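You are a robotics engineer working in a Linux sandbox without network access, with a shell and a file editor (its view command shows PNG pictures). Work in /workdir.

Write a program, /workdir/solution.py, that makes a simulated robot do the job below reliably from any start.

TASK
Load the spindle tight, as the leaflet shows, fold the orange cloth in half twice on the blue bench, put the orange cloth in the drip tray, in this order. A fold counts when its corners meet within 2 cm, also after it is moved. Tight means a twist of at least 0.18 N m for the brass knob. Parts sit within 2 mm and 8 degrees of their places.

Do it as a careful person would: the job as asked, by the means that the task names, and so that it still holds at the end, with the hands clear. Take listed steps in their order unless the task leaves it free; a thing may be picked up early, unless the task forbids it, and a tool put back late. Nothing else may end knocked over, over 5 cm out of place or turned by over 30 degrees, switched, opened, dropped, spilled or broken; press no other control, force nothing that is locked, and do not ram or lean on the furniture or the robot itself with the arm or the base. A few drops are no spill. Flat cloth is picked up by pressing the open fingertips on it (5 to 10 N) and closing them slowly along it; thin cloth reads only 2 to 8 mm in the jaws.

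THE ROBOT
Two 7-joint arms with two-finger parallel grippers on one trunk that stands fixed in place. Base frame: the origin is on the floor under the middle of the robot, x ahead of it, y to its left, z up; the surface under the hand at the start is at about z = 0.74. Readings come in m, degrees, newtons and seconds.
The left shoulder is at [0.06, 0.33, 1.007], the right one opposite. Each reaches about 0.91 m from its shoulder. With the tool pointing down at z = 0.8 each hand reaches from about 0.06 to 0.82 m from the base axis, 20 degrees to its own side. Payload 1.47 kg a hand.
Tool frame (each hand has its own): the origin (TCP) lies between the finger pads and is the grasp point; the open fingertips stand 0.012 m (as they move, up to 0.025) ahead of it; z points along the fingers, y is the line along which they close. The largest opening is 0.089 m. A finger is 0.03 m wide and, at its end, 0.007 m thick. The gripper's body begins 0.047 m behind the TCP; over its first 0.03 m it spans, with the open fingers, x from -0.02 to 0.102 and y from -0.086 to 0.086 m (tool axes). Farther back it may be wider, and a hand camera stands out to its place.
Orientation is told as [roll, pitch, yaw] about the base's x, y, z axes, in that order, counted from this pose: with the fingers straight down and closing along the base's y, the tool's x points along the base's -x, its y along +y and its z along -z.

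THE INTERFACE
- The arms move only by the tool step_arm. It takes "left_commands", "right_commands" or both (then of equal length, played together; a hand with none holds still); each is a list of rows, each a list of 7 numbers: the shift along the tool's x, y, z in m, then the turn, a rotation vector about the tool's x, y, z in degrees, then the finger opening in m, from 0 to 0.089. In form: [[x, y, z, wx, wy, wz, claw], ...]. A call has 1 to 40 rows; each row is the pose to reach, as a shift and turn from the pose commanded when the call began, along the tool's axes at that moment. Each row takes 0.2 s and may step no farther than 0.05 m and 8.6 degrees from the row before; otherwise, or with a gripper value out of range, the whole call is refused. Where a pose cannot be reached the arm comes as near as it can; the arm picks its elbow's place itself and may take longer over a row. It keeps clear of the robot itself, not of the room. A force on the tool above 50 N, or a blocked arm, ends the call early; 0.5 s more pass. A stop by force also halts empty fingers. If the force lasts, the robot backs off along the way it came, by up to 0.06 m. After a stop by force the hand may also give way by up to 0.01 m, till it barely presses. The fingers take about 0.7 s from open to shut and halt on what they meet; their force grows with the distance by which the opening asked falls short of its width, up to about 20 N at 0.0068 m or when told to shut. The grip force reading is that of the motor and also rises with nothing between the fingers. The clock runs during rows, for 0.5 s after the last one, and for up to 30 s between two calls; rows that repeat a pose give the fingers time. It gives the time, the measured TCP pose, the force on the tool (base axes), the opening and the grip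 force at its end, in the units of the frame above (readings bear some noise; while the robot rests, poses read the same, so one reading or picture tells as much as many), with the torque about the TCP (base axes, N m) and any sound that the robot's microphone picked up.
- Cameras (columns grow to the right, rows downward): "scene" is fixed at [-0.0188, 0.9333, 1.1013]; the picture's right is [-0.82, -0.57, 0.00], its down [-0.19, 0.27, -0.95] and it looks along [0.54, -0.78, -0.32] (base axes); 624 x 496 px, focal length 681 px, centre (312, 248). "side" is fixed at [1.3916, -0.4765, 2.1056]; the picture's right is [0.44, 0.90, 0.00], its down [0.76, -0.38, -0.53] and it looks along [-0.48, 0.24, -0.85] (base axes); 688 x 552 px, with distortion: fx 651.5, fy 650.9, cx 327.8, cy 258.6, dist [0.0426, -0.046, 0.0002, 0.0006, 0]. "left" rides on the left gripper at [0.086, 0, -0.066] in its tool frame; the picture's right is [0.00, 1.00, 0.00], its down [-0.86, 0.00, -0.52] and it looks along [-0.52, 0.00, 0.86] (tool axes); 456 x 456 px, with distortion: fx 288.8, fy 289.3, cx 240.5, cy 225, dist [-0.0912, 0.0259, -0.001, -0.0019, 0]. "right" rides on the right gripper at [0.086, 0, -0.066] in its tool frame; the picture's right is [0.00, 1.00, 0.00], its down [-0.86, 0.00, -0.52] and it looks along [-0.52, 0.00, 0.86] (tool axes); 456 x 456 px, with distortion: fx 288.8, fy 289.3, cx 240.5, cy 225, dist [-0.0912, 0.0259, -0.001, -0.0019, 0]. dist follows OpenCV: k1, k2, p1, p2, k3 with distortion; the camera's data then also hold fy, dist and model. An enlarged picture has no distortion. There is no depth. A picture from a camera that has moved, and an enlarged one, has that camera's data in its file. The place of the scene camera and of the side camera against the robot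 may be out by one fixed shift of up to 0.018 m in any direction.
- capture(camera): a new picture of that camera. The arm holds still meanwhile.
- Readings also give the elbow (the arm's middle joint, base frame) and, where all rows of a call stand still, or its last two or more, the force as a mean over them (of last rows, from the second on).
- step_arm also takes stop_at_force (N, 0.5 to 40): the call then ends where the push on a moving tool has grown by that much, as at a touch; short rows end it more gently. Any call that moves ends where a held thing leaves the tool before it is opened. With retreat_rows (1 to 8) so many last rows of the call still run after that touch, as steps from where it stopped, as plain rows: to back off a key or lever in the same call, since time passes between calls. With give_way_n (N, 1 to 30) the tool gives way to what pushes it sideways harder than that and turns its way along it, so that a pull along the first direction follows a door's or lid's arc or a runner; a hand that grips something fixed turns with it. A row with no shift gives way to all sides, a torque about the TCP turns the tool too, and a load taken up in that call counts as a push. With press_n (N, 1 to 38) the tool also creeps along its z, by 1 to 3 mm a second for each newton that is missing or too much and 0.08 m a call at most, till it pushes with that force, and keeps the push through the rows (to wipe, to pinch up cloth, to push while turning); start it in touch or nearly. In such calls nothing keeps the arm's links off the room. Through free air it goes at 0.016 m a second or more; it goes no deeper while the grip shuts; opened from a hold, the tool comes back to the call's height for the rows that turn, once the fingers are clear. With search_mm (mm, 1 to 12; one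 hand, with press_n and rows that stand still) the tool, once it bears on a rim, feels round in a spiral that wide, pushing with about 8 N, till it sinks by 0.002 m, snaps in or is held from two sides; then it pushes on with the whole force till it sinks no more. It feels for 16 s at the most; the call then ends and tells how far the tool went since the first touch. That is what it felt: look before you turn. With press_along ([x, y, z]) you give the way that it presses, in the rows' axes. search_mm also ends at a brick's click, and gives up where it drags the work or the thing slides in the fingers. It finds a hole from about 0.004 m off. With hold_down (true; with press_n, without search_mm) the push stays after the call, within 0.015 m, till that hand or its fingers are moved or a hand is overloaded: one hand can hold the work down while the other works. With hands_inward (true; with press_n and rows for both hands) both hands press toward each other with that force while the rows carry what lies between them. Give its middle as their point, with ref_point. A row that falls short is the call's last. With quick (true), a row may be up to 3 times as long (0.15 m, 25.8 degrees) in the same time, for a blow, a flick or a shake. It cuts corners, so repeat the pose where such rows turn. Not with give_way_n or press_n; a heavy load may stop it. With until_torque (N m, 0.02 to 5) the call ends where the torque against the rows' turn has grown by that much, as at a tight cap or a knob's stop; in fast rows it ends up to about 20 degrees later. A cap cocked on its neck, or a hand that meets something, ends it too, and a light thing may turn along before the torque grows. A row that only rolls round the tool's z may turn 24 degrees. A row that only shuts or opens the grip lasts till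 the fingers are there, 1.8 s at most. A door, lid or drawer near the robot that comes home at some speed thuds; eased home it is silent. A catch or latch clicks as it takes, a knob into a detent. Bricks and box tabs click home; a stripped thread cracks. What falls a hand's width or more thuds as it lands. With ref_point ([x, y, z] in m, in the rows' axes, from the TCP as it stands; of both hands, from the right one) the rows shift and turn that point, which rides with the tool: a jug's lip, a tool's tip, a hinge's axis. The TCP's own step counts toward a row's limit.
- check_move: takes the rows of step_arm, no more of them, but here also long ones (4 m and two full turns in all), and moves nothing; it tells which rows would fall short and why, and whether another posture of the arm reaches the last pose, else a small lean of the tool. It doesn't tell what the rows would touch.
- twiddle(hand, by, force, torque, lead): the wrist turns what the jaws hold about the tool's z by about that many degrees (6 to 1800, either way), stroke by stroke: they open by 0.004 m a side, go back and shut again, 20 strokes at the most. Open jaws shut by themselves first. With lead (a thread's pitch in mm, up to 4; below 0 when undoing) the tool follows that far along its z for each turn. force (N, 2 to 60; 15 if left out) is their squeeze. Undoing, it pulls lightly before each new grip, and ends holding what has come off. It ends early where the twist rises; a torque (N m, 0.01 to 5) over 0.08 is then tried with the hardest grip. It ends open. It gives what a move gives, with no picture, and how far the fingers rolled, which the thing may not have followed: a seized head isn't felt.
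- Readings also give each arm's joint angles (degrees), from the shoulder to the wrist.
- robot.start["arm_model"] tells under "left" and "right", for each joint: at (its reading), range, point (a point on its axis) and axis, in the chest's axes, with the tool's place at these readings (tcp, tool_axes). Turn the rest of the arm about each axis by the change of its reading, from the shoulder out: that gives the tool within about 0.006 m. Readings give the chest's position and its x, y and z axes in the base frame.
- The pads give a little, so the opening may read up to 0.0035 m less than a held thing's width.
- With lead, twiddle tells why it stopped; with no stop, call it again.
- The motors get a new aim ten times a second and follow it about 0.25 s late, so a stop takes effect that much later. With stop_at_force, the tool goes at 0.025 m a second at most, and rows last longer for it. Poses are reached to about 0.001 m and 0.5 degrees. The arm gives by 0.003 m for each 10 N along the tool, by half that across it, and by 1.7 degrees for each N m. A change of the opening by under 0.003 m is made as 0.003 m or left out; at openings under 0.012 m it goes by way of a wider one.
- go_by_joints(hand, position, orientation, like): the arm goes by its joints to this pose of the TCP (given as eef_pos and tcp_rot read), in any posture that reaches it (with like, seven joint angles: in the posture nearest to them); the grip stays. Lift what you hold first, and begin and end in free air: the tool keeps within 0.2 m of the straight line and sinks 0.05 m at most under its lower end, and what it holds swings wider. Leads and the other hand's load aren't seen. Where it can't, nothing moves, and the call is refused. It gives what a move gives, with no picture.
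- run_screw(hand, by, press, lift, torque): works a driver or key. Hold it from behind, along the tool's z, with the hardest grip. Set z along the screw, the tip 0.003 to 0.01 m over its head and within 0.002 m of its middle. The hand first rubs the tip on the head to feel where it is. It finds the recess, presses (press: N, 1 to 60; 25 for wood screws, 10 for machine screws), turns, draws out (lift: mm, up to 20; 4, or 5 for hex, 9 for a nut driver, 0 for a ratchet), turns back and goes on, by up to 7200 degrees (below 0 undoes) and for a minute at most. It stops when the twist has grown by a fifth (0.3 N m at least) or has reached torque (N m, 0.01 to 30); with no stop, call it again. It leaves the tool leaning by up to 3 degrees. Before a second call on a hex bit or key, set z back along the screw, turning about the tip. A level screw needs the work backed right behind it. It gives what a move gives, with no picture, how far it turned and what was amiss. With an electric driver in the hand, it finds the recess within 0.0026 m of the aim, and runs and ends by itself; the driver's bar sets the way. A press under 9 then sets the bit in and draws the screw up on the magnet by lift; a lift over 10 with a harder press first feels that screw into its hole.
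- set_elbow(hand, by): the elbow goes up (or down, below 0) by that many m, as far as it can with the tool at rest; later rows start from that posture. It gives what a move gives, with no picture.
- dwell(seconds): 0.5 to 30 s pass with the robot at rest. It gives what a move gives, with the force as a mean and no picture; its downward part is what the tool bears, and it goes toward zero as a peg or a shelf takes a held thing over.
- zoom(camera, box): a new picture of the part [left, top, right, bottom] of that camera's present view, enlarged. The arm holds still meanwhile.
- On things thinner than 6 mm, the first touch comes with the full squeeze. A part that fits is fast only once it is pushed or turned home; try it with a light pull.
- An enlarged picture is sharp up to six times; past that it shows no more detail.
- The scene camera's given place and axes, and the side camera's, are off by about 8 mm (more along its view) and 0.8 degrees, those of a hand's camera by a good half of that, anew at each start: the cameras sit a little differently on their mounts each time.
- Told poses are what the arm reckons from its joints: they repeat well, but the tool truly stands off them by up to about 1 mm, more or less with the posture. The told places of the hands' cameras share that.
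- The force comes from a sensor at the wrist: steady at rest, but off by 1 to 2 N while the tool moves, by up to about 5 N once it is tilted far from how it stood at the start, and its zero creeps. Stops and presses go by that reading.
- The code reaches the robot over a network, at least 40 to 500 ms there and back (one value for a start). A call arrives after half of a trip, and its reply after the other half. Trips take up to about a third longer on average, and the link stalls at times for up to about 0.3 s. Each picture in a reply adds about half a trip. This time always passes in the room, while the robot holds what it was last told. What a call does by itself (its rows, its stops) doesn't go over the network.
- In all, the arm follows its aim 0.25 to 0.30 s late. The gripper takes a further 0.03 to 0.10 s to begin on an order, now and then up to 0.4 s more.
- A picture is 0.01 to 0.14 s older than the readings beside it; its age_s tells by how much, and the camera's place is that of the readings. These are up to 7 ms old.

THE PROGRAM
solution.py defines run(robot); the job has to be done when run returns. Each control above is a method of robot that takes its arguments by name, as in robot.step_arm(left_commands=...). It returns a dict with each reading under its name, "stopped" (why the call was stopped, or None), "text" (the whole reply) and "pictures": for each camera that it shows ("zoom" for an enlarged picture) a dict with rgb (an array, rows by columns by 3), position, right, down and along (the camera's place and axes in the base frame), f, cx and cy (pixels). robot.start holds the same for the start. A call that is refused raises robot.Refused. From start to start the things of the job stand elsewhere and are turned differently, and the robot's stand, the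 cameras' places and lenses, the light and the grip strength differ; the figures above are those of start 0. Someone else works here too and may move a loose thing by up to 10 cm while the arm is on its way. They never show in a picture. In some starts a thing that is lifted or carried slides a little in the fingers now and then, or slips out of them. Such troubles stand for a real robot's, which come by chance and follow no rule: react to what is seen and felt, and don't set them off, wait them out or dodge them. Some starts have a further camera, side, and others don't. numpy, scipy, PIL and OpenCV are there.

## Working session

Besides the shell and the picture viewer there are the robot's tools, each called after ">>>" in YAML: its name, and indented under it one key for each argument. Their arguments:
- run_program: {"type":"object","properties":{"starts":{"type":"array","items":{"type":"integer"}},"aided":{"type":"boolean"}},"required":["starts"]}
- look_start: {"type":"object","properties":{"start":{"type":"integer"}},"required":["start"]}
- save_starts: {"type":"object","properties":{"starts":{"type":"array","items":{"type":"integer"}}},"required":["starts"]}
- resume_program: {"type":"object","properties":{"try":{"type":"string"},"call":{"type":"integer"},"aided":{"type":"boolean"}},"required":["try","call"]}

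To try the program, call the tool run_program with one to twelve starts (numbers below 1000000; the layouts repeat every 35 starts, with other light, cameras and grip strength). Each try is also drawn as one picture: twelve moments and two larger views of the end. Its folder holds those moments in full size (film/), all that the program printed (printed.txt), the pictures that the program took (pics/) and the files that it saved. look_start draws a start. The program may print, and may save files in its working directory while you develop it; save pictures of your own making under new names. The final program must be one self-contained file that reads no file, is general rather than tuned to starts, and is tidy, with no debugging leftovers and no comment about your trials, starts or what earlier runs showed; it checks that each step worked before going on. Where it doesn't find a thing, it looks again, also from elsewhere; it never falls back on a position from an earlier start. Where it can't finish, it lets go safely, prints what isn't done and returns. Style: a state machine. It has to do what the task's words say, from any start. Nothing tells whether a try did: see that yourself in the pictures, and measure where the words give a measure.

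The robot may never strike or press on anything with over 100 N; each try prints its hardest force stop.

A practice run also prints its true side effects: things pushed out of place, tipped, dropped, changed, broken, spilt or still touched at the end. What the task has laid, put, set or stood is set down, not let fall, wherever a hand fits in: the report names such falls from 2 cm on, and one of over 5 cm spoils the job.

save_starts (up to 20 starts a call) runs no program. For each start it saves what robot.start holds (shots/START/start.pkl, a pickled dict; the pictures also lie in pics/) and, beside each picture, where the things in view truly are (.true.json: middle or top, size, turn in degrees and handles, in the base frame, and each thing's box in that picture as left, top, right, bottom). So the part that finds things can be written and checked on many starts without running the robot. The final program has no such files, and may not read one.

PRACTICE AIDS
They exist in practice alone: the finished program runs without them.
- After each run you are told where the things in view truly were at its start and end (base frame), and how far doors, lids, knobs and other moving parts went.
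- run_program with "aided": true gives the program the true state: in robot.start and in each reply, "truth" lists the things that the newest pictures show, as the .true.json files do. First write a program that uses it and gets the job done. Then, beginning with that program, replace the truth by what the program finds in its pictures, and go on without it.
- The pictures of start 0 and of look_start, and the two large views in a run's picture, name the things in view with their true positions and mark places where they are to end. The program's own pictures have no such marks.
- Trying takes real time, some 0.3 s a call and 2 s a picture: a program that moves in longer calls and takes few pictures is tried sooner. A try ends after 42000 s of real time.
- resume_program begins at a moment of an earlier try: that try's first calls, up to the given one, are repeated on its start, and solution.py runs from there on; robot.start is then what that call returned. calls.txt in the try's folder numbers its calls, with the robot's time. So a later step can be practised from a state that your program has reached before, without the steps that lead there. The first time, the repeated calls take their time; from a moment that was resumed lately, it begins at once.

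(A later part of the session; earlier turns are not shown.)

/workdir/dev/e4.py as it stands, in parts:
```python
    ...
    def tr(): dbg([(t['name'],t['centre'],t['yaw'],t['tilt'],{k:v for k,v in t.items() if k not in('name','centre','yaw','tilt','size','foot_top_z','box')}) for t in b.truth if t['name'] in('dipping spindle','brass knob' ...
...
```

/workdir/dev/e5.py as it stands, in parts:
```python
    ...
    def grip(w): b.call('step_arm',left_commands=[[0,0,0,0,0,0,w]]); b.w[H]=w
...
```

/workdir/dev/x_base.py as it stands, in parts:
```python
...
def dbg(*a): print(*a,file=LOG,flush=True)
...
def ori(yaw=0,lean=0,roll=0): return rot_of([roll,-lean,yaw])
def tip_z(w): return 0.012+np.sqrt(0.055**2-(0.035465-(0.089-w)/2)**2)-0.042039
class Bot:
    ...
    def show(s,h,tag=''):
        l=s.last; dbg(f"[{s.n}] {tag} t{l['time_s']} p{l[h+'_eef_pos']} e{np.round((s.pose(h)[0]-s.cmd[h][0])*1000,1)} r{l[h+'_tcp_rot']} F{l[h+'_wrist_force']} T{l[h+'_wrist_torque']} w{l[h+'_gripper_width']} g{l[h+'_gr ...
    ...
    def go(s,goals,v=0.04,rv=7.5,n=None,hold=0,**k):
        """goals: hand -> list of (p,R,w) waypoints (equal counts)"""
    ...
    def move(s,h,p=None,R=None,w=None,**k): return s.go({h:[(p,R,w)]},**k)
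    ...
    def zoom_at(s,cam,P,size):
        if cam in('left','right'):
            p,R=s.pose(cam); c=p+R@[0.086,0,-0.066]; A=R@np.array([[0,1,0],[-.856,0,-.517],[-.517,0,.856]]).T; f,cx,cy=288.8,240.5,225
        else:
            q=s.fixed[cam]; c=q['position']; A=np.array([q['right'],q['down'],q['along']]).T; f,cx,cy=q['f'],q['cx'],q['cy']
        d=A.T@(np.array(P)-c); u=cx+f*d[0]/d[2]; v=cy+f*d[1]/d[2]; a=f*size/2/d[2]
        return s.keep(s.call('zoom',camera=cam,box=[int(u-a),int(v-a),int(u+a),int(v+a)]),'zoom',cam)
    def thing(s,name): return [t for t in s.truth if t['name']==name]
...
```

```bash
cd /workdir; cat dev/e3.py; echo ------; cat dev/e5.py; echo ------; cat dev/e8.py; cat mont.py montn.py
```

```text
def run(robot):
    b=Bot(robot); b.fixed=robot.start['pictures']; H='left'
    T0=list(b.truth); g=lambda n:[np.array(t['centre']) for t in T0 if t['name']==n]
    sp=g('dipping spindle')[0]; S=g('white spacer')
    plan=[(S[2],0,22,.016,.014),(g('large stator')[0],0,22,.048,.020),(S[1],-30,0,.016,.014),(g('medium stator')[0],0,0,.040,.017),(S[0],90,0,.016,.014),(g('small stator')[0],0,0,.032,.015)]
    seat=0.748
    for s,yaw,lean,d,h in plan:
        R=ori(yaw,lean); tip=np.array([0,0,tip_z(d)]); up=0.0066 if lean else 0.003
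        G=np.array([s[0],s[1],0.74+up])-R@tip
        b.move(H,[G[0],G[1],0.90],R,d+0.016); b.move(H,G+[0,0,0.02],R); b.move(H,G,R,v=0.01,hold=1); b.show(H)
        b.grip(H,d-0.008); b.show(H,'grip')
        b.move(H,[G[0],G[1],0.90]); R=ori(0,lean)
        G=np.array([sp[0],sp[1],0.85+up])-R@tip
        b.move(H,[G[0],G[1],0.90],R); b.move(H,G+[0,0,0.004],R,hold=2); b.show(H,'above')
        b.zoom_at(H,[sp[0],sp[1],0.855],0.08)
        b.by(H,[0,0,-0.02],v=0.002,stop_at_force=3); b.show(H,'ins')
        if b.last['stopped']:
            b.grip(H,None,hold=3,press_n=5,search_mm=4,press_along=list(map(float,R.T@[0,0,-1.]))); b.show(H,'search')
        b.move(H,[*b.cmd[H][0][:2],G[2]-0.85+seat-0.003],v=0.005,stop_at_force=4); b.show(H,'down')
        dbg('bottom at',b.pose(H)[0][2]-G[2]+0.85); seat+=h
        b.zoom_at('scene',[sp[0],sp[1],0.81],0.18)
        b.grip(H,d+0.012); b.show(H)
        b.move(H,[G[0],G[1],0.90]); b.cap(H); sp=np.array(b.thing('dipping spindle')[0]['centre']); dbg(b.thing('dipping spindle'))
    s=g('brass knob')[0]; R=ori(0); d=.026;up=0.011; tip=np.array([0,0,tip_z(d)])
    G=np.array([s[0],s[1],0.74+up])-R@tip
    b.move(H,[G[0],G[1],0.90],R,d+0.016); b.move(H,G+[0,0,0.02],R); b.move(H,G,R,v=0.01,hold=1); b.show(H)
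    b.grip(H,d-0.008); b.show(H,'grip'); b.move(H,[G[0],G[1],0.91])
    G=np.array([sp[0],sp[1],0.85+up])-R@tip
    b.move(H,[G[0],G[1],0.91],R); b.move(H,G+[0,0,0.004],R,hold=2); b.show(H,'above')
    b.zoom_at(H,[sp[0],sp[1],0.855],0.08)
    b.by(H,[0,0,-0.02],v=0.001,stop_at_force=3); b.show(H,'ins');dbg('bottom at',b.pose(H)[0][2]-G[2]+0.85)
    b.zoom_at('scene',[sp[0],sp[1],0.845],0.06)
    b.save()
------
def run(robot):
    H='left'
    r=robot.dwell(seconds=0.5); st=robot.start; robot.start=r
    b=Bot(robot); b.w[H]=0.018; b.fixed=SCENE0
    sp=[0.559,0.13]
    def tr():
        b.zoom_at('scene',[sp[0],sp[1],0.81],0.14)
        dbg('    ',[(t['name'][:5],t['centre'],t['yaw'],t['tilt']) for t in b.truth if t['name'] in('dipping spindle','brass knob','small stator')])
    def turn(a,step,w,dz=0,hold=0,show=True,**k):
        n=int(np.ceil(abs(a)/step))
        rows=[[0,0,dz*(i+1)/n,0,0,a*(i+1)/n,w] for i in range(n)]
        b.call('step_arm',left_commands=rows+[rows[-1]]*hold,**k); b.w[H]=w; b.cmd[H]=b.pose(H)
        if show: b.show(H,f'turn {a}')
    def grip(w): b.call('step_arm',left_commands=[[0,0,0,0,0,0,w]]); b.w[H]=w
    z=b.pose(H)[0][2]
    turn(50,20,0.018,press_n=4)
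    for i in range(8):
        grip(0.036); turn(-270,23,0.036,dz=b.pose(H)[0][2]-z,show=False); grip(0.0)
        turn(270,23,0.0,press_n=4,until_torque=0.08); z=max(z-0.00094,0.8772)
        if b.last['stopped']: break
    tr()
    grip(0.036); yaw=b.last[H+'_tcp_rot'][2]; yaw+=360*(yaw<-55); turn(yaw-120,23,0.036,dz=b.pose(H)[0][2]-z); grip(0.0)
    for press in (8,14,):
        turn(0.01,1,0.0,hold=6,press_n=press)
        for i in range(5): turn(6,2,0.0,press_n=press)
        tr()
    grip(0.036); turn(0.01,1,0.036,dz=b.pose(H)[0][2]-z); grip(0.)
    turn(0.01,1,0.0,hold=8,press_n=14)
    for i in range(8): turn(-2,1,0.0,press_n=14)
    tr()
    b.save()
------
VAR={(0.428,-0.146):dict(W=0.04,off=0.0),(0.42,-0.07):dict(W=0.04,off=0.005),(0.426,-0.094):dict(W=0.06,off=0.0)}
def run(robot):
    b=Bot(robot); b.fixed=robot.start['pictures']; L,Rr='left','right'
    c=b.thing('orange cloth')[0]; V=VAR[min(VAR,key=lambda k:np.hypot(k[0]-c['centre'][0],k[1]-c['centre'][1]))]; dbg(V)
    def cl(tag='',cam='scene',P=(0.45,-0.13,0.78),size=0.45):
        b.zoom_at(cam,P,size); c=b.thing('orange cloth')[0]; dbg('   ',tag,c['own_corners'],c['top_z'],c['lies_open']); return np.array(c['own_corners'])
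    at=lambda p,z:np.array([p[0],p[1],z])
    C=np.array(c['own_corners']); C=C[np.argsort(np.mod(np.arctan2(*(C-C.mean(0))[:,1::-1].T)-np.pi/2,2*np.pi))] # nl, nr, fr, fl
    ex=(C[2]-C[1]+C[3]-C[0]); ex[2]=0; ex/=np.linalg.norm(ex); ey=np.array([-ex[1],ex[0],0]); yaw=np.degrees(np.arctan2(ex[1],ex[0]))
    W=V['W']; P={L:(C[0]+C[3])/2-ey*0.016+ex*V['off'],Rr:(C[1]+C[2])/2+ey*0.016+ex*V['off']}; O={L:ori(yaw+90),Rr:ori(yaw-90)}; M=C.mean(0)
    b.go({h:[(at(P[h],0.92),O[h],W),(at(P[h],0.772),O[h],W)] for h in P})
    b.go({h:[(None,None,W)] for h in P},hold=6,press_n=7)
    b.go({h:[(None,None,0.0)] for h in P},n=12,hold=2,press_n=7); b.show(L); b.show(Rr)
    b.go({h:[(at(P[h],0.92),O[h],0),(at(P[h]+ex*0.04,0.92),O[h],0)] for h in P},v=0.02); cl('hang',P=at(M,0.82),size=0.35)
    path=[(0.04,0.895),(0.02,0.885),(-0.01,0.87),(-0.04,0.85),(-0.07,0.82),(-0.09,0.79),(-0.11,0.772)]
    b.go({h:[(at(P[h]+ex*s,z),O[h],0) for s,z in path] for h in P},v=0.015); cl('laid',P=at(M,0.76),size=0.35)
    b.go({h:[(at(P[h]-ex*0.12,0.772),None,0.02),(at(P[h]-ex*0.135,0.775),None,0.02)] for h in P},n=3)
    b.go({h:[(at(P[h]-ex*0.135,0.95),O[h],0.03)] for h in P}); C2=cl('done',P=at(M,0.75),size=0.35)
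    # second fold, one hand in the middle
    E=np.array([C2[C2@ey>M@ey].mean(0),C2[C2@ey<M@ey].mean(0)]); m=E.mean(0)-ex*0.06; h=Rr; R=ori(yaw)
    b.go({L:[([0.35,0.3,1.0],None,None)],Rr:[(at(m,0.92),R,W)]}); b.move(h,at(m,0.775))
    b.grip(h,W,hold=6,press_n=9); b.grip(h,0,n=12,hold=2,press_n=9); b.show(h)
    b.go({h:[(at(m,0.93),R,0)]},v=0.02); cl('hang',P=at(m,0.82),size=0.3)
    b.go({h:[(at(m+ey*(s-0.04)*-1-ey*0.06,z),R,0) for s,z in path]},v=0.015)
    e=b.cmd[h][0]; b.go({h:[(e+ey*0.01,None,0.02),(e+ey*0.025,None,0.02)]},n=3); b.by(h,[0,0,0.17]); cl('done2',P=at(m,0.75),size=0.3)
import sys,glob,cv2,numpy as np,os
# mont.py run cols size [indices...]
run=sorted(glob.glob('/workdir/runs/'+sys.argv[1]+'*'))[-1]; cols=int(sys.argv[2]); S=int(sys.argv[3])
fs=sorted(f for f in glob.glob(run+'/pics/*.png') if not os.path.basename(f).startswith('000'))
if len(sys.argv)>4:
    sel=[]
    for a in sys.argv[4:]:
        lo,hi=(a.split('-')+[a])[:2] if '-' in a else (a,a)
        sel+=[f for f in fs if int(lo)<=int(os.path.basename(f).split('_')[0])<=int(hi)]
    fs=sel
ims=[]
for f in fs:
    i=cv2.imread(f)
    if i.shape[0]==i.shape[1]: i=i[::-1,::-1].copy()
    k=S/max(i.shape[:2]); i=cv2.resize(i,None,fx=k,fy=k,interpolation=cv2.INTER_AREA if k<1 else cv2.INTER_CUBIC)
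    o=np.zeros((S,S,3),np.uint8); o[:i.shape[0],:i.shape[1]]=i[:S,:S]
    cv2.putText(o,os.path.basename(f)[:-4],(3,14),0,0.5,(0,255,255),1); ims.append(o)
while len(ims)%cols: ims.append(np.zeros((S,S,3),np.uint8))
cv2.imwrite('/workdir/v.png',np.vstack([np.hstack(ims[i:i+cols]) for i in range(0,len(ims),cols)]))
import sys,glob,cv2,numpy as np,os
# montn.py N size [pick]: one row per run for the last N runs
N=int(sys.argv[1]);S=int(sys.argv[2]); rows=[]
for run in sorted(glob.glob('/workdir/runs/*'))[-N:]:
    fs=sorted(f for f in glob.glob(run+'/pics/*.png') if not os.path.basename(f).startswith('000'))
    if len(sys.argv)>3: fs=[fs[int(i)] for i in sys.argv[3].split(',') if -len(fs)<=int(i)<len(fs)]
    ims=[]
    for f in fs:
        i=cv2.imread(f)
        if i.shape[0]==i.shape[1]: i=i[::-1,::-1].copy()
        H=int(S*0.8); k=min(S/i.shape[1],H/i.shape[0]); i=cv2.resize(i,None,fx=k,fy=k,interpolation=cv2.INTER_AREA)
        o=np.zeros((H,S,3),np.uint8); o[:i.shape[0],:i.shape[1]]=i[:H,:S]
        cv2.putText(o,os.path.basename(run)[:3]+' '+os.path.basename(f)[:-4],(3,14),0,0.5,(0,255,255),1); ims.append(o)
    rows.append(ims)
m=max(map(len,rows))
cv2.imwrite('/workdir/v.png',np.vstack([np.hstack(r+[np.zeros((int(S*0.8),S,3),np.uint8)]*(m-len(r))) for r in rows]))
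```

View /workdir/start0/pics/000_scene.png

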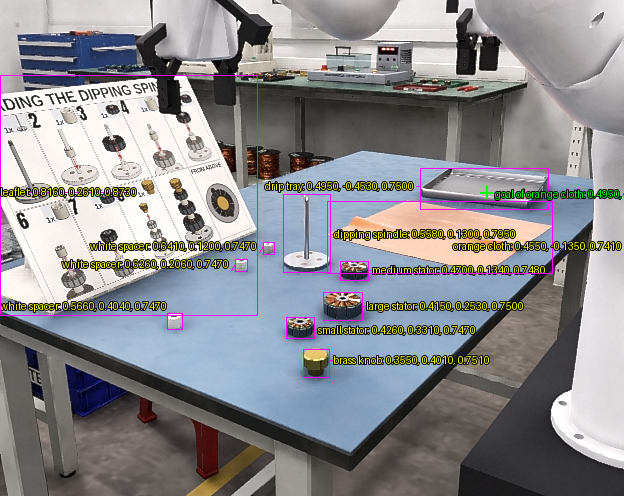

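View /workdir/start0/pics/000_side.png

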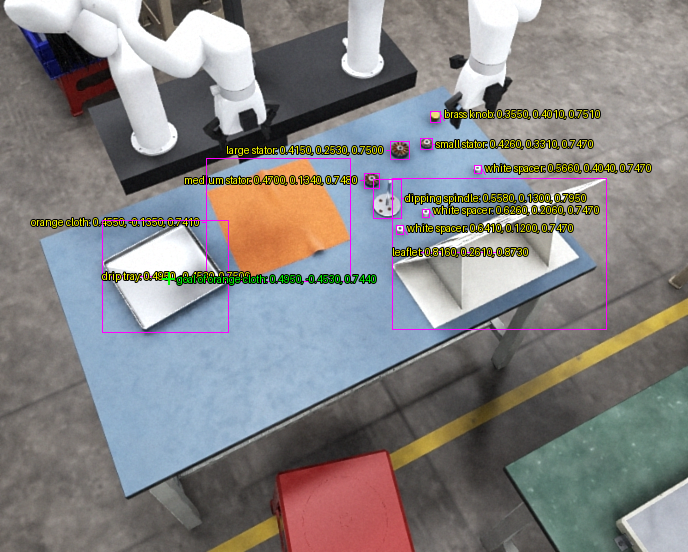

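```bash
cd /workdir; ls runs/012_start1 runs/012_start1/pics; cat runs/012_start1/dbg.txt | cut -c1-400; cat shots/0/pics/*scene.true.json | head -c 5000; cat runs/012_start1/printed.txt | tail -30
```

```text
runs/012_start1:
calls.txt
dbg.txt
film
film.png
pics
printed.txt
solution.py

runs/012_start1/pics:
000_left.json
000_left.png
000_right.json
000_right.png
000_scene.json
000_scene.png
000_side.json
000_side.png
007_zoom.json
007_zoom.png
010_zoom.json
010_zoom.png
013_zoom.json
013_zoom.png
021_zoom.json
021_zoom.png
026_zoom.json
026_zoom.png
{'W': 0.04, 'off': 0.0}
[3]  t20.4 p[0.4411, -0.022, 0.7659] e[0. 0. 0.] r[-0.3, 0.0, 83.5] F[0.0, -0.2, 6.4] T[0.02, 0.02, -0.02] w0.0023 g27.9  []
[3]  t20.4 p[0.4168, -0.2723, 0.7663] e[0. 0. 0.] r[0.2, 0.3, -96.6] F[-0.6, -0.4, 6.3] T[0.03, 0.03, -0.01] w0.0023 g28.4  []
    hang [[0.477, -0.003, 0.757], [0.448, -0.296, 0.758], [0.45, -0.297, 0.758], [0.482, -0.01, 0.758]] 0.907 0.07
    laid [[0.46, 0.003, 0.741], [0.43, -0.293, 0.741], [0.435, -0.292, 0.742], [0.462, -0.004, 0.742]] 0.76 0.49
    done [[0.459, 0.004, 0.741], [0.431, -0.293, 0.741], [0.434, -0.292, 0.742], [0.46, -0.003, 0.743]] 0.747 0.52
[14]  t48.3 p[0.3873, -0.1383, 0.7669] e[0. 0. 0.] r[0.0, -0.1, -6.8] F[0.0, -0.5, 7.8] T[0.04, 0.01, -0.01] w0.0044 g2.8  []
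    hang [[0.455, -0.121, 0.777], [0.449, -0.154, 0.774], [0.457, -0.156, 0.78], [0.455, -0.12, 0.783]] 0.923 0.08
    done2 [[0.453, -0.144, 0.741], [0.441, -0.17, 0.741], [0.447, -0.17, 0.742], [0.453, -0.134, 0.741]] 0.768 0.27
{"time_s": 0.0, "things": [{"name": "dipping spindle", "centre": [0.558, 0.13, 0.795], "size": [0.072, 0.07, 0.11], "yaw": -176.0, "tilt": 0, "foot_top_z": [0.74, 0.85], "box": [283, 194, 330, 272]}, {"name": "white spacer", "centre": [0.641, 0.12, 0.747], "size": [0.016, 0.016, 0.014], "yaw": -160.0, "tilt": 0, "foot_top_z": [0.74, 0.754], "box": [263, 242, 274, 254]}, {"name": "large stator", "centre": [0.415, 0.253, 0.75], "size": [0.048, 0.048, 0.02], "yaw": 59.0, "tilt": 0, "foot_top_z": [0.74, 0.76], "box": [323, 292, 362, 320]}, {"name": "white spacer", "centre": [0.626, 0.206, 0.747], "size": [0.016, 0.016, 0.014], "yaw": 55.0, "tilt": 0, "foot_top_z": [0.74, 0.754], "box": [235, 259, 247, 271]}, {"name": "medium stator", "centre": [0.47, 0.134, 0.748], "size": [0.04, 0.04, 0.017], "yaw": 82.0, "tilt": 0, "foot_top_z": [0.74, 0.757], "box": [340, 261, 368, 280]}, {"name": "white spacer", "centre": [0.566, 0.404, 0.747], "size": [0.016, 0.016, 0.014], "yaw": -103.0, "tilt": 0, "foot_top_z": [0.74, 0.754], "box": [167, 313, 182, 329]}, {"name": "small stator", "centre": [0.426, 0.331, 0.747], "size": [0.032, 0.032, 0.015], "yaw": -12.0, "tilt": 0, "foot_top_z": [0.74, 0.755], "box": [286, 317, 314, 338]}, {"name": "brass knob", "centre": [0.355, 0.401, 0.751], "size": [0.026, 0.026, 0.023], "yaw": -77.0, "tilt": 0, "foot_top_z": [0.74, 0.763], "box": [303, 349, 329, 377]}, {"name": "orange cloth", "centre": [0.455, -0.135, 0.741], "corners": [[0.299, -0.271, 0.741], [0.596, -0.287, 0.741], [0.608, -0.003, 0.741], [0.314, 0.017, 0.741]], "top_z":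 0.752, "own_corners": [[0.314, 0.017, 0.741], [0.299, -0.271, 0.741], [0.596, -0.287, 0.741], [0.608, -0.003, 0.741]], "lies_open": 1.0, "box": [327, 201, 552, 273]}, {"name": "blue bench", "top": [0.6, -0.1, 0.74], "size": [1.18, 0.68], "yaw": -90.0}, {"name": "drip tray", "top": [0.495, -0.453, 0.744], "size": [0.219, 0.219], "yaw": -82.0}, {"name": "leaflet", "centre": [0.816, 0.261, 0.873], "size": [0.42, 0.193, 0.265], "yaw": -89.0, "tilt": 0, "foot_top_z": [0.74, 1.005], "box": [0, 75, 257, 315]}, {"name": "drip tray", "centre": [0.495, -0.453, 0.75], "size": [0.225, 0.225, 0.02], "yaw": -82.0, "tilt": 0, "foot_top_z": [0.74, 0.76], "box": [420, 168, 548, 209]}]}
```

```bash
cd /workdir; python3 - <<'E'
import json,glob,numpy as np,pickle
for s in range(35):
    st=pickle.load(open(f'shots/{s}/start.pkl','rb'))
    T=[]
    for f in glob.glob(f'shots/{s}/pics/*.true.json'): T+=json.load(open(f))['things']
    g=lambda n,k='centre':next((t for t in T if t['name']==n and k in t),None)
    c=g('orange cloth'); t=g('drip tray'); sp=g('dipping spindle'); p=st['pictures']['scene']
    print(s,'cloth',c and c['centre'][:2],'tray',t and (t['centre'][:2],t['yaw']),'sp',sp and sp['centre'][:2],'scene',np.round(p['position'],2),'side' in st['pictures'])
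E
```

```text
0 cloth [0.455, -0.135] tray ([0.495, -0.453], -82.0) sp [0.558, 0.13] scene [-0.02  0.93  1.1 ] True
1 cloth [0.428, -0.146] tray ([0.444, -0.431], -88.0) sp [0.522, 0.353] scene [0.88 0.73 1.63] True
2 cloth [0.573, -0.084] tray ([0.621, -0.349], -91.0) sp [0.548, 0.15] scene [0.05 0.99 1.14] True
3 cloth [0.488, -0.132] tray ([0.526, -0.445], -99.0) sp [0.623, 0.326] scene [0.25 0.89 1.5 ] True
4 cloth [0.379, -0.179] tray ([0.429, -0.536], -71.0) sp [0.346, 0.17] scene [-0.03  0.87  1.24] True
5 cloth [0.503, 0.008] tray ([0.492, -0.326], -83.0) sp [0.577, 0.259] scene [-0.08  1.05  1.11] True
6 cloth [0.42, -0.07] tray ([0.507, -0.365], -86.0) sp [0.567, 0.241] scene [-0.07  0.96  1.25] True
7 cloth [0.542, -0.066] tray ([0.496, -0.378], -91.0) sp [0.499, 0.163] scene [-0.12  0.87  1.21] True
8 cloth [0.509, -0.127] tray None sp [0.332, 0.375] scene [-0.06  0.91  1.11] True
9 cloth [0.445, -0.127] tray ([0.415, -0.487], -55.0) sp [0.57, 0.218] scene [-0.09  0.77  1.49] True
10 cloth [0.6, -0.112] tray ([0.54, -0.395], -75.0) sp [0.512, 0.092] scene [-0.02  0.86  1.17] True
11 cloth [0.496, -0.024] tray ([0.557, -0.386], -60.0) sp [0.517, 0.212] scene [0.05 1.07 1.1 ] True
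12 cloth [0.485, -0.119] tray None sp [0.573, 0.119] scene [0.34 0.9  1.52] True
13 cloth [0.549, 0.045] tray ([0.55, -0.312], -82.0) sp [0.447, 0.276] scene [0.23 1.01 1.51] True
14 cloth [0.545, -0.091] tray ([0.53, -0.412], -91.0) sp [0.687, 0.16] scene [0.19 1.   1.28] True
15 cloth [0.518, -0.112] tray ([0.561, -0.468], -122.0) sp [0.559, 0.096] scene [0.17 0.98 1.22] True
16 cloth [0.511, -0.033] tray ([0.564, -0.416], -102.0) sp [0.673, 0.193] scene [0.35 1.09 1.14] True
17 cloth [0.551, -0.1] tray ([0.479, -0.386], -85.0) sp [0.519, 0.294] scene [0.1  0.82 1.48] True
18 cloth [0.481, -0.127] tray ([0.492, -0.442], -74.0) sp [0.496, 0.229] scene [1.31 0.13 1.75] True
19 cloth [0.556, -0.073] tray None sp [0.552, 0.344] scene [0.26 1.06 1.17] True
20 cloth [0.504, -0.062] tray ([0.613, -0.353], -77.0) sp [0.682, 0.153] scene [0.37 1.03 1.34] True
21 cloth [0.48, -0.182] tray None sp [0.578, 0.078] scene [0.09 0.76 1.49] True
22 cloth [0.42, -0.075] tray None sp [0.547, 0.163] scene [0.18 0.91 1.54] True
23 cloth [0.584, -0.124] tray None sp [0.645, 0.112] scene [0.38 1.04 1.09] True
24 cloth [0.464, -0.135] tray None sp [0.473, 0.109] scene [0.17 0.86 1.51] True
25 cloth [0.416, -0.115] tray None sp [0.316, 0.334] scene [0.23 1.02 1.17] True
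26 cloth [0.502, -0.145] tray ([0.414, -0.419], -97.0) sp [0.593, 0.109] scene [-0.11  0.88  1.11] True
27 cloth [0.469, -0.026] tray ([0.472, -0.414], -72.0) sp [0.676, 0.163] scene [0.22 1.05 1.13] True
28 cloth [0.426, -0.094] tray ([0.461, -0.418], -124.0) sp [0.468, 0.16] scene [-0.04  0.97  1.22] True
29 cloth [0.511, -0.01] tray ([0.518, -0.343], -53.0) sp [0.425, 0.301] scene [0.27 0.87 1.68] True
30 cloth [0.419, -0.096] tray ([0.495, -0.416], -62.0) sp [0.314, 0.337] scene [1.09 0.64 1.62] True
31 cloth [0.56, -0.088] tray ([0.509, -0.398], -64.0) sp [0.373, 0.436] scene [0.28 1.05 1.24] True
32 cloth [0.464, -0.065] tray None sp [0.373, 0.216] scene [0.6  1.07 1.23] True
33 cloth [0.443, -0.077] tray None sp [0.535, 0.353] scene [0.27 1.08 1.19] True
34 cloth [0.49, -0.078] tray ([0.59, -0.376], -72.0) sp [0.431, 0.261] scene [0.31 1.06 1.22] True
```

```bash
cd /workdir; cat > dev/e9.py <<'E'
VAR={(0.455,-0.135):dict(W=0.04,roll=0,press=9,a=0.005),(0.42,-0.07):dict(W=0.04,roll=35,press=9,a=0.005),(0.426,-0.094):dict(W=0.03,roll=35,press=9,a=0.0),(0.542,-0.066):dict(W=0.04,roll=35,press=6,a=-0.005)}
Z=np.array([0,0,1.]); at=lambda p,z:np.array([p[0],p[1],z])
def lay(b,ends,d,hang,roll,floor=0.74,extra=0.05,cb=None):
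    travel=hang+extra; k=np.cross(Z,d); tr={h:[] for h in ends}; t=np.array([0,0,tip_z(0)])
    for h,(e,R) in ends.items():
        for s,z,r in [(-travel-0.02,hang+0.02,0),(-0.035,0.02,1),(0,0.008+0.006*roll/35,1)]:
            Q=Rot.from_rotvec(k*np.radians(roll*r)).as_matrix()@R; tr[h].append((at(e+d*s,floor+z)-Q@t,Q,0))
    b.go({h:tr[h][:1] for h in tr},v=0.02,rv=6,hold=2)
    if cb: cb('pre')
    b.go({h:tr[h][1:] for h in tr},v=0.015)
    if cb: cb('laid')
    b.go({h:[(b.cmd[h][0]+d*0.01,None,0.02),(b.cmd[h][0]+d*0.03+Z*0.003,None,0.02)] for h in tr},n=3)
    b.go({h:[(at(b.cmd[h][0],0.93),ends[h][1],0.03)] for h in tr})
def run(robot):
    b=Bot(robot); b.fixed=robot.start['pictures']; L,Rr='left','right'
    c=b.thing('orange cloth')[0]; V=VAR[min(VAR,key=lambda k:np.hypot(k[0]-c['centre'][0],k[1]-c['centre'][1]))]; dbg(V); tray=[t for t in b.thing('drip tray') if 'top' in t][0]
    def cl(tag='',P=(0.45,-0.13,0.78),size=0.45):
        b.zoom_at('scene',P,size); c=b.thing('orange cloth')[0]; C=np.array(c['own_corners']); dbg('   ',tag,c['own_corners'],c['top_z'],c['lies_open'],'spread',round(np.linalg.norm(C[:,None]-C,axis=2).max(),3)); return C
    C=np.array(c['own_corners']); C=C[np.argsort(np.mod(np.arctan2(*(C-C.mean(0))[:,1::-1].T)-np.pi/2,2*np.pi))] # nl, nr, fr, fl
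    ex=(C[2]-C[1]+C[3]-C[0]); ex[2]=0; ex/=np.linalg.norm(ex); ey=np.array([-ex[1],ex[0],0]); yaw=np.degrees(np.arctan2(ex[1],ex[0]))
    W=0.04; P={L:(C[0]+C[3])/2-ey*0.016,Rr:(C[1]+C[2])/2+ey*0.016}; O={L:ori(yaw+90),Rr:ori(yaw-90)}; M=C.mean(0)
    b.go({h:[(at(P[h],0.92),O[h],W),(at(P[h],0.772),O[h],W)] for h in P})
    b.go({h:[(None,None,W)] for h in P},hold=6,press_n=7)
    b.go({h:[(None,None,0.0)] for h in P},n=12,hold=2,press_n=7); b.show(L); b.show(Rr)
    P={L:(P[L]+P[Rr])/2+ey*(0.1485-0.016),Rr:(P[L]+P[Rr])/2-ey*(0.1485-0.016)}
    b.go({h:[(at(P[h],0.92),O[h],0)] for h in P},v=0.02); b.show(L)
    lay(b,{h:(P[h]-ex*0.11,O[h]) for h in P},-ex,0.138,V['roll'],extra=0.03)
    C2=cl('done',P=at(M,0.75),size=0.35)
    E=np.array([C2[C2@ey>M@ey].mean(0),C2[C2@ey<M@ey].mean(0)]); m=E.mean(0)-ex*0.072; h=Rr; R=ori(yaw); W=V['W']
    b.go({L:[([0.35,0.3,1.0],None,None)],Rr:[(at(m,0.92),R,W)]}); b.move(h,at(m,0.775))
    b.grip(h,W,hold=6,press_n=V['press']); b.grip(h,0,n=12,hold=2,press_n=V['press']); b.show(h)
    b.go({h:[(at(m,0.93),R,0)]},v=0.02)
    d=b.fixed['scene']['right'].copy(); d[2]=0; d/=np.linalg.norm(d); R=ori(np.degrees(np.arctan2(d[1],d[0]))%360-270)
    lay(b,{h:(M+d*0.07,R)},d,0.13,V['roll'],cb=lambda t:cl(t,P=at(b.cmd[h][0],0.82 if t=='pre' else 0.76)-d*(0 if t=='pre' else 0.05),size=0.22))
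    C3=cl('done2',P=at(M,0.75),size=0.22)
    m=M+d*(C3.mean(0)@d-M@d+0.146+V['a']-0.02); W=0.04
    b.move(h,at(m,0.78),R,W); b.grip(h,W,hold=6,press_n=V['press']); b.grip(h,0,n=12,hold=2,press_n=V['press']); b.show(h); cl('pinch',P=at(m,0.76),size=0.12)
    b.go({h:[(at(m-d*0.03,0.84),R,0),(at(m-d*0.1,0.95),R,0)]},v=0.02); cl('hang3',P=at(m-d*0.1,0.84),size=0.25)
    y=(tray['yaw']+45)%90-45-90; d=np.array([np.cos(np.radians(y)),np.sin(np.radians(y)),0]); T=np.array(tray['top'])
    lay(b,{h:(T+d*0.055,ori(y+90))},d,0.13,0,floor=0.744,extra=0.03); cl('tray',P=T,size=0.25); dbg(tray)
E
./mk e9
```

```text
(no output)
```

>>> run_program:
  starts: [0,6,28,7]
  aided: true

```text
start 0: the program ran to its end; ended at 69 s after 32 calls; force stops 0; side effects: none; picture: runs/013_start0/film.png
truly, at the start (base frame, m): dipping spindle middle [0.558, 0.13, 0.795], turned -176.0 degrees; white spacer middle [0.641, 0.12, 0.747], turned -160.0 degrees; large stator middle [0.415, 0.253, 0.75], turned 59.0 degrees; white spacer middle [0.626, 0.206, 0.747], turned 55.0 degrees; medium stator middle [0.47, 0.134, 0.748], turned 82.0 degrees; white spacer middle [0.566, 0.404, 0.747], turned -103.0 degrees; small stator middle [0.426, 0.331, 0.747], turned -12.0 degrees; brass knob middle [0.355, 0.401, 0.751], turned -77.0 degrees; orange cloth middle [0.455, -0.135, 0.741], its own corners [[0.314, 0.017, 0.741], [0.299, -0.271, 0.741], [0.596, -0.287, 0.741], [0.608, -0.003, 0.741]], 100% lying open; blue bench top [0.6, -0.1, 0.74], turned -90.0 degrees; drip tray top [0.495, -0.453, 0.744], turned -82.0 degrees; leaflet middle [0.816, 0.261, 0.873], turned -89.0 degrees; drip tray middle [0.495, -0.453, 0.75], turned -82.0 degrees
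truly, at the end (base frame, m): dipping spindle middle [0.558, 0.13, 0.795], turned -176.0 degrees; white spacer middle [0.641, 0.12, 0.747], turned -160.0 degrees; large stator middle [0.415, 0.253, 0.75], turned 59.0 degrees; white spacer middle [0.626, 0.206, 0.747], turned 55.0 degrees; medium stator middle [0.47, 0.134, 0.748], turned 82.0 degrees; white spacer middle [0.566, 0.404, 0.747], turned -103.0 degrees; small stator middle [0.426, 0.331, 0.747], turned -12.0 degrees; brass knob middle [0.355, 0.401, 0.751], turned -77.0 degrees; orange cloth middle [0.449, -0.302, 0.756], its own corners [[0.546, -0.294, 0.741], [0.543, -0.301, 0.743], [0.542, -0.264, 0.741], [0.513, -0.286, 0.741]], 21% lying open; blue bench top [0.6, -0.1, 0.74], turned -90.0 degrees; drip tray top [0.495, -0.453, 0.744], turned -82.0 degrees; drip tray middle [0.495, -0.453, 0.75], turned -82.0 degrees

start 6: the program ran to its end; ended at 76 s after 32 calls; force stops 1, the hardest at 86 N; side effects: none; picture: runs/013_start6/film.png
truly, at the start (base frame, m): dipping spindle middle [0.567, 0.241, 0.795], turned -108.0 degrees; white spacer middle [0.503, 0.314, 0.747], turned -100.0 degrees; large stator middle [0.381, 0.223, 0.75], turned 113.0 degrees; white spacer middle [0.552, 0.124, 0.747], turned 135.0 degrees; medium stator middle [0.253, 0.236, 0.748], turned 24.0 degrees; white spacer middle [0.386, 0.381, 0.747], turned 119.0 degrees; small stator middle [0.315, 0.12, 0.747], turned -103.0 degrees; brass knob middle [0.239, 0.103, 0.751], turned -131.0 degrees; orange cloth middle [0.42, -0.07, 0.741], its own corners [[0.285, 0.087, 0.741], [0.259, -0.2, 0.741], [0.555, -0.228, 0.741], [0.578, 0.056, 0.741]], 100% lying open; blue bench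 top [0.55, -0.05, 0.74], turned -90.0 degrees; drip tray top [0.507, -0.365, 0.744], turned -86.0 degrees; drip tray middle [0.507, -0.365, 0.75], turned -86.0 degrees; leaflet middle [0.754, 0.255, 0.873], turned -97.0 degrees
truly, at the end (base frame, m): dipping spindle middle [0.567, 0.241, 0.795], turned -108.0 degrees; white spacer middle [0.503, 0.314, 0.747], turned -100.0 degrees; large stator middle [0.381, 0.223, 0.75], turned 113.0 degrees; white spacer middle [0.552, 0.124, 0.747], turned 135.0 degrees; medium stator middle [0.253, 0.236, 0.748], turned 24.0 degrees; white spacer middle [0.386, 0.381, 0.747], turned 119.0 degrees; small stator middle [0.315, 0.12, 0.747], turned -103.0 degrees; brass knob middle [0.239, 0.103, 0.751], turned -131.0 degrees; orange cloth middle [0.486, -0.335, 0.753], its own corners [[0.472, -0.187, 0.741], [0.464, -0.264, 0.746], [0.614, -0.41, 0.748], [0.495, -0.216, 0.746]], 41% lying open; blue bench top [0.55, -0.05, 0.74], turned -90.0 degrees; drip tray top [0.507, -0.367, 0.744], turned -86.0 degrees; drip tray middle [0.507, -0.367, 0.75], turned -86.0 degrees; leaflet middle [0.754, 0.255, 0.873], turned -97.0 degrees

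start 28: the program ran to its end; ended at 75 s after 32 calls; force stops 0; side effects: none; picture: runs/013_start28/film.png
truly, at the start (base frame, m): dipping spindle middle [0.468, 0.16, 0.795], turned -137.0 degrees; white spacer middle [0.455, 0.373, 0.747], turned -92.0 degrees; large stator middle [0.364, 0.342, 0.75], turned -133.0 degrees; white spacer middle [0.391, 0.241, 0.747], turned 40.0 degrees; medium stator middle [0.563, 0.316, 0.748], turned -68.0 degrees; white spacer middle [0.253, 0.128, 0.747], turned 50.0 degrees; small stator middle [0.566, 0.452, 0.747], turned -155.0 degrees; brass knob middle [0.27, 0.24, 0.751], turned -23.0 degrees; orange cloth middle [0.426, -0.094, 0.741], its own corners [[0.264, 0.036, 0.741], [0.291, -0.251, 0.741], [0.588, -0.224, 0.741], [0.558, 0.058, 0.741]], 100% lying open; blue bench top [0.55, -0.05, 0.74], turned -90.0 degrees; drip tray top [0.461, -0.418, 0.744], turned -124.0 degrees; leaflet middle [0.719, 0.277, 0.873], turned -87.0 degrees; drip tray middle [0.461, -0.418, 0.75], turned -124.0 degrees
truly, at the end (base frame, m): dipping spindle middle [0.468, 0.16, 0.795], turned -137.0 degrees; white spacer middle [0.455, 0.373, 0.747], turned -92.0 degrees; large stator middle [0.364, 0.342, 0.75], turned -133.0 degrees; white spacer middle [0.391, 0.241, 0.747], turned 40.0 degrees; medium stator middle [0.563, 0.316, 0.748], turned -68.0 degrees; white spacer middle [0.253, 0.128, 0.747], turned 50.0 degrees; small stator middle [0.566, 0.452, 0.747], turned -155.0 degrees; brass knob middle [0.27, 0.24, 0.751], turned -23.0 degrees; orange cloth middle [0.444, -0.405, 0.755], its own corners [[0.498, -0.282, 0.749], [0.425, -0.275, 0.762], [0.522, -0.442, 0.745], [0.538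, -0.458, 0.748]], 33% lying open; blue bench top [0.55, -0.05, 0.74], turned -90.0 degrees; drip tray top [0.46, -0.42, 0.744], turned -124.0 degrees; drip tray middle [0.46, -0.42, 0.75], turned -124.0 degrees; leaflet middle [0.719, 0.277, 0.873], turned -87.0 degrees

start 7: the program ran to its end; ended at 102 s after 32 calls; force stops 0; side effects: none; picture: runs/013_start7/film.png
truly, at the start (base frame, m): dipping spindle middle [0.499, 0.163, 0.795], turned -7.0 degrees; white spacer middle [0.421, 0.426, 0.747], turned -90.0 degrees; large stator middle [0.613, 0.157, 0.75], turned -47.0 degrees; white spacer middle [0.367, 0.436, 0.747], turned -107.0 degrees; medium stator middle [0.432, 0.353, 0.748], turned 52.0 degrees; white spacer middle [0.553, 0.239, 0.747], turned -25.0 degrees; small stator middle [0.504, 0.276, 0.747], turned -84.0 degrees; brass knob middle [0.339, 0.141, 0.751], turned -92.0 degrees; orange cloth middle [0.542, -0.066, 0.741], its own corners [[0.383, 0.067, 0.741], [0.404, -0.221, 0.741], [0.701, -0.199, 0.741], [0.677, 0.083, 0.741]], 100% lying open; blue bench top [0.65, -0.05, 0.74], turned -90.0 degrees; drip tray top [0.496, -0.378, 0.744], turned -91.0 degrees; drip tray middle [0.496, -0.378, 0.75], turned -91.0 degrees; leaflet middle [0.818, 0.284, 0.873], turned -86.0 degrees
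truly, at the end (base frame, m): dipping spindle middle [0.499, 0.163, 0.795], turned -7.0 degrees; white spacer middle [0.421, 0.426, 0.747], turned -90.0 degrees; large stator middle [0.613, 0.157, 0.75], turned -47.0 degrees; white spacer middle [0.367, 0.436, 0.747], turned -107.0 degrees; medium stator middle [0.432, 0.353, 0.748], turned 52.0 degrees; white spacer middle [0.553, 0.239, 0.747], turned -25.0 degrees; small stator middle [0.504, 0.276, 0.747], turned -84.0 degrees; brass knob middle [0.339, 0.141, 0.751], turned -92.0 degrees; orange cloth middle [0.504, -0.1, 0.753], its own corners [[0.546, 0.03, 0.741], [0.493, -0.105, 0.741], [0.545, -0.167, 0.741], [0.581, -0.146, 0.741]], 28% lying open; blue bench top [0.65, -0.05, 0.74], turned -90.0 degrees; drip tray top [0.496, -0.379, 0.744], turned -91.0 degrees; drip tray middle [0.496, -0.379, 0.75], turned -91.0 degrees
```

```bash
cd /workdir; ./dbgs 4 260; python3 montn.py 4 260
```

```text
## 013_start0
{'W': 0.04, 'roll': 0, 'press': 9, 'a': 0.005}
[3]  t11.0 p[0.4606, -0.0106, 0.7661] r[-0.2, 0.1, 86.5] F[-0.8, 1.2, 7.3] T[0.04, -0.03, 0.01] w0.0024 g19.5  []
[3]  t11.0 p[0.4501, -0.2632, 0.7663] r[0.0, 0.2, -93.5] F[-1.1, 0.9, 7.7] T[-0.06, 0.07, -0.01] w0.0024 g16.8  []
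[4]  t13.3 p[0.4611, -0.0043, 0.9172] e[-1.2 -0.6 -2.8] r[0.1, 0.2, 86.4] F[0.0, -4.5, 0.1] T[-0.16, 0.04, 0.0] w0.0024 g19.9  []
    done [[0.477, 0.014, 0.741], [0.464, -0.285, 0.741], [0.467, -0.284, 0.742], [0.478, 0.007, 0.743]] 0.748 0.52 spread 0.299
[13]  t33.6 p[0.4001, -0.1311, 0.7667] r[0.0, -0.2, -3.7] F[0.1, -0.2, 7.9] T[0.02, 0.05, -0.01] w0.0024 g20.1  []
    pre [[0.632, -0.097, 0.76], [0.596, -0.13, 0.758], [0.591, -0.151, 0.769], [0.63, -0.092, 0.767]] 0.903 0.09 spread 0.071
    laid [[0.547, -0.168, 0.741], [0.528, -0.164, 0.741], [0.52, -0.196, 0.741], [0.542, -0.166, 0.743]] 0.772 0.26 spread 0.039
    done2 [[0.529, -0.178, 0.741], [0.51, -0.174, 0.741], [0.503, -0.206, 0.741], [0.525, -0.176, 0.743]] 0.768 0.26 spread 0.038
[24]  t59.0 p[0.3668, -0.1977, 0.7688] r[0.2, 0.1, -54.9] F[0.4, -0.3, 7.9] T[0.04, -0.01, -0.03] w0.0096 g16.8  []
    pinch [[0.519, -0.186, 0.741], [0.499, -0.182, 0.741], [0.493, -0.215, 0.741], [0.515, -0.185, 0.743]] 0.769 0.26 spread 0.039
    hang3 [[0.509, -0.175, 0.783], [0.496, -0.207, 0.79], [0.466, -0.236, 0.814], [0.503, -0.158, 0.787]] 0.934 0.11 spread 0.09
    tray [[0.546, -0.294, 0.741], [0.543, -0.301, 0.743], [0.542, -0.264, 0.741], [0.513, -0.286, 0.741]] 0.791 0.21 spread 0.037
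{'name': 'drip tray', 'top': [0.495, -0.453, 0.744], 'size': [0.219, 0.219], 'yaw': -82.0}
## 013_start28
{'W': 0.03, 'roll': 35, 'press': 9, 'a': 0.0}
[3]  t9.6 p[0.4139, 0.0304, 0.7659] r[-0.5, 0.2, 94.8] F[0.7, 0.4, 7.0] T[0.04, 0.06, 0.01] w0.0023 g28.6  []
[3]  t9.6 p[0.4393, -0.2215, 0.7662] r[0.4, -0.1, -85.1] F[-0.1, 1.0, 6.2] T[0.02, -0.02, 0.0] w0.0023 g27.2  []
[4]  t11.8 p[0.4146, 0.0356, 0.918] e[ 0.3 -1.2 -2. ] r[0.4, -0.1, 94.6] F[0.4, -4.3, -0.1] T[-0.12, 0.02, 0.0] w0.0023 g28.3  []
    done [[0.43, 0.06, 0.741], [0.454, -0.236, 0.741], [0.456, -0.236, 0.743], [0.433, 0.053, 0.743]] 0.752 0.52 spread 0.297
[13]  t33.9 p[0.3718, -0.0954, 0.7665] r[0.5, 0.2, 4.3] F[-0.4, -0.2, 9.2] T[-0.03, -0.03, 0.01] w0.0021 g28.3  []
    pre [[0.445, -0.01, 0.741], [0.433, -0.129, 0.741], [0.507, -0.068, 0.747], [0.542, -0.08, 0.751]] 0.901 0.2 spread 0.12
    laid [[0.449, -0.008, 0.741], [0.433, -0.128, 0.741], [0.493, -0.103, 0.741], [0.54, -0.101, 0.741]] 0.803 0.27 spread 0.13
    done2 [[0.449, -0.008, 0.741], [0.433, -0.128, 0.741], [0.495, -0.104, 0.741], [0.542, -0.103, 0.741]] 0.803 0.27 spread 0.133
[24]  t60.0 p[0.4192, -0.1056, 0.7698] r[-7.9, -0.3, -54.7] F[1.1, -0.3, 8.9] T[-0.11, -0.07, 0.01] w0.0032 g9.2  []
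    pinch [[0.44, -0.012, 0.741], [0.429, -0.117, 0.74], [0.489, -0.115, 0.741], [0.538, -0.114, 0.741]] 0.796 0.27 spread 0.141
    hang3 [[0.424, -0.027, 0.741], [0.416, -0.125, 0.741], [0.43, -0.121, 0.806], [0.457, -0.135, 0.812]] 0.944 0.16 spread 0.133
    tray [[0.498, -0.282, 0.749], [0.425, -0.275, 0.762], [0.522, -0.442, 0.745], [0.538, -0.458, 0.748]] 0.783 0.33 spread 0.216
{'name': 'drip tray', 'top': [0.461, -0.418, 0.744], 'size': [0.219, 0.219], 'yaw': -124.0}
## 013_start6
{'W': 0.04, 'roll': 35, 'press': 9, 'a': 0.005}
[3]  t14.8 p[0.4311, 0.0538, 0.7662] r[-0.2, -0.1, 84.5] F[-0.1, 0.3, 6.7] T[0.1, -0.02, 0.01] w0.0027 g5.5  []
[3]  t14.8 p[0.41, -0.1974, 0.7663] r[0.3, 0.0, -95.6] F[-1.2, -0.3, 7.2] T[0.0, 0.05, -0.01] w0.0032 g2.2  []
[4]  t17.1 p[0.4302, 0.0599, 0.9167] e[-2.3 -0.7 -3.3] r[0.2, 0.4, 84.0] F[-0.9, -5.5, -0.2] T[-0.11, -0.03, 0.0] w0.0027 g4.8  []
    done [[0.451, 0.077, 0.741], [0.424, -0.219, 0.741], [0.427, -0.219, 0.742], [0.451, 0.07, 0.743]] 0.75 0.51 spread 0.297
[13]  t38.1 p[0.3522, -0.1044, 0.769] r[17.3, -29.7, -38.0] F[0.5, -1.7, 10.0] T[0.22, 0.44, 0.1] w0.0 g19.7  ['stops so far: 1, the hardest at 86 N']
    pre [[0.455, 0.09, 0.741], [0.433, -0.206, 0.741], [0.436, -0.206, 0.742], [0.457, 0.084, 0.743]] 0.753 0.5 spread 0.297
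    laid [[0.455, 0.09, 0.741], [0.433, -0.206, 0.741], [0.436, -0.206, 0.742], [0.457, 0.084, 0.743]] 0.753 0.5 spread 0.297
    done2 [[0.456, 0.081, 0.741], [0.419, -0.215, 0.741], [0.422, -0.214, 0.742], [0.457, 0.074, 0.743]] 0.746 0.52 spread 0.298
[24]  t61.7 p[0.327, -0.1342, 0.7666] r[0.5, 0.0, -56.6] F[0.4, 0.9, 7.7] T[-0.02, -0.03, -0.01] w0.0021 g24.1  ['stops so far: 1, the hardest at 86 N']
    pinch [[0.453, 0.066, 0.741], [0.422, -0.211, 0.741], [0.421, -0.211, 0.745], [0.453, 0.059, 0.743]] 0.765 0.46 spread 0.279
    hang3 [[0.44, 0.042, 0.741], [0.337, -0.08, 0.751], [0.445, -0.177, 0.869], [0.447, 0.02, 0.742]] 0.931 0.21 spread 0.254
    tray [[0.472, -0.187, 0.741], [0.464, -0.264, 0.746], [0.614, -0.41, 0.748], [0.495, -0.216, 0.746]] 0.769 0.41 spread 0.264
{'name': 'drip tray', 'top': [0.507, -0.365, 0.744], 'size': [0.219, 0.219], 'yaw': -86.0}
## 013_start7
{'W': 0.04, 'roll': 35, 'press': 6, 'a': -0.005}
[3]  t22.0 p[0.533, 0.0579, 0.7661] r[-0.3, 0.1, 93.5] F[0.1, 0.5, 7.1] T[0.04, 0.09, 0.0] w0.0027 g10.0  []
[3]  t22.0 p[0.5528, -0.1936, 0.7657] r[0.4, 0.1, -86.1] F[0.1, 0.3, 6.5] T[-0.04, -0.05, 0.01] w0.0023 g24.0  []
[4]  t24.6 p[0.5309, 0.0637, 0.9174] e[-1.8 -1.  -2.6] r[0.1, 0.1, 93.9] F[0.2, -4.8, -0.2] T[-0.09, -0.03, 0.0] w0.0027 g10.0  []
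    done [[0.548, 0.088, 0.741], [0.568, -0.208, 0.741], [0.57, -0.208, 0.743], [0.55, 0.081, 0.743]] 0.751 0.52 spread 0.297
[13]  t48.6 p[0.4868, -0.0652, 0.7668] r[-0.1, 0.1, 3.8] F[-0.6, -0.6, 6.0] T[0.04, 0.01, 0.0] w0.0019 g24.5  []
    pre [[0.504, 0.062, 0.741], [0.549, -0.059, 0.741], [0.633, -0.045, 0.75], [0.659, -0.02, 0.75]] 0.902 0.16 spread 0.176
    laid [[0.537, 0.064, 0.741], [0.513, -0.088, 0.741], [0.575, -0.127, 0.741], [0.608, -0.103, 0.741]] 0.785 0.26 spread 0.195
    done2 [[0.552, 0.046, 0.741], [0.506, -0.091, 0.741], [0.559, -0.15, 0.741], [0.594, -0.126, 0.741]] 0.78 0.28 spread 0.196
[24]  t85.4 p[0.4532, -0.1746, 0.7678] r[-0.2, 0.1, -41.7] F[-0.1, 0.2, 5.6] T[-0.04, -0.05, 0.0] w0.0019 g0.1  []
    pinch [[0.545, 0.027, 0.741], [0.493, -0.105, 0.741], [0.545, -0.167, 0.741], [0.58, -0.146, 0.741]] 0.777 0.28 spread 0.194
    hang3 [[0.546, 0.03, 0.741], [0.493, -0.105, 0.741], [0.545, -0.167, 0.741], [0.581, -0.146, 0.741]] 0.778 0.28 spread 0.197
    tray [[0.546, 0.03, 0.741], [0.493, -0.105, 0.741], [0.545, -0.167, 0.741], [0.581, -0.146, 0.741]] 0.778 0.28 spread 0.197
{'name': 'drip tray', 'top': [0.496, -0.378, 0.744], 'size': [0.219, 0.219], 'yaw': -91.0}
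```

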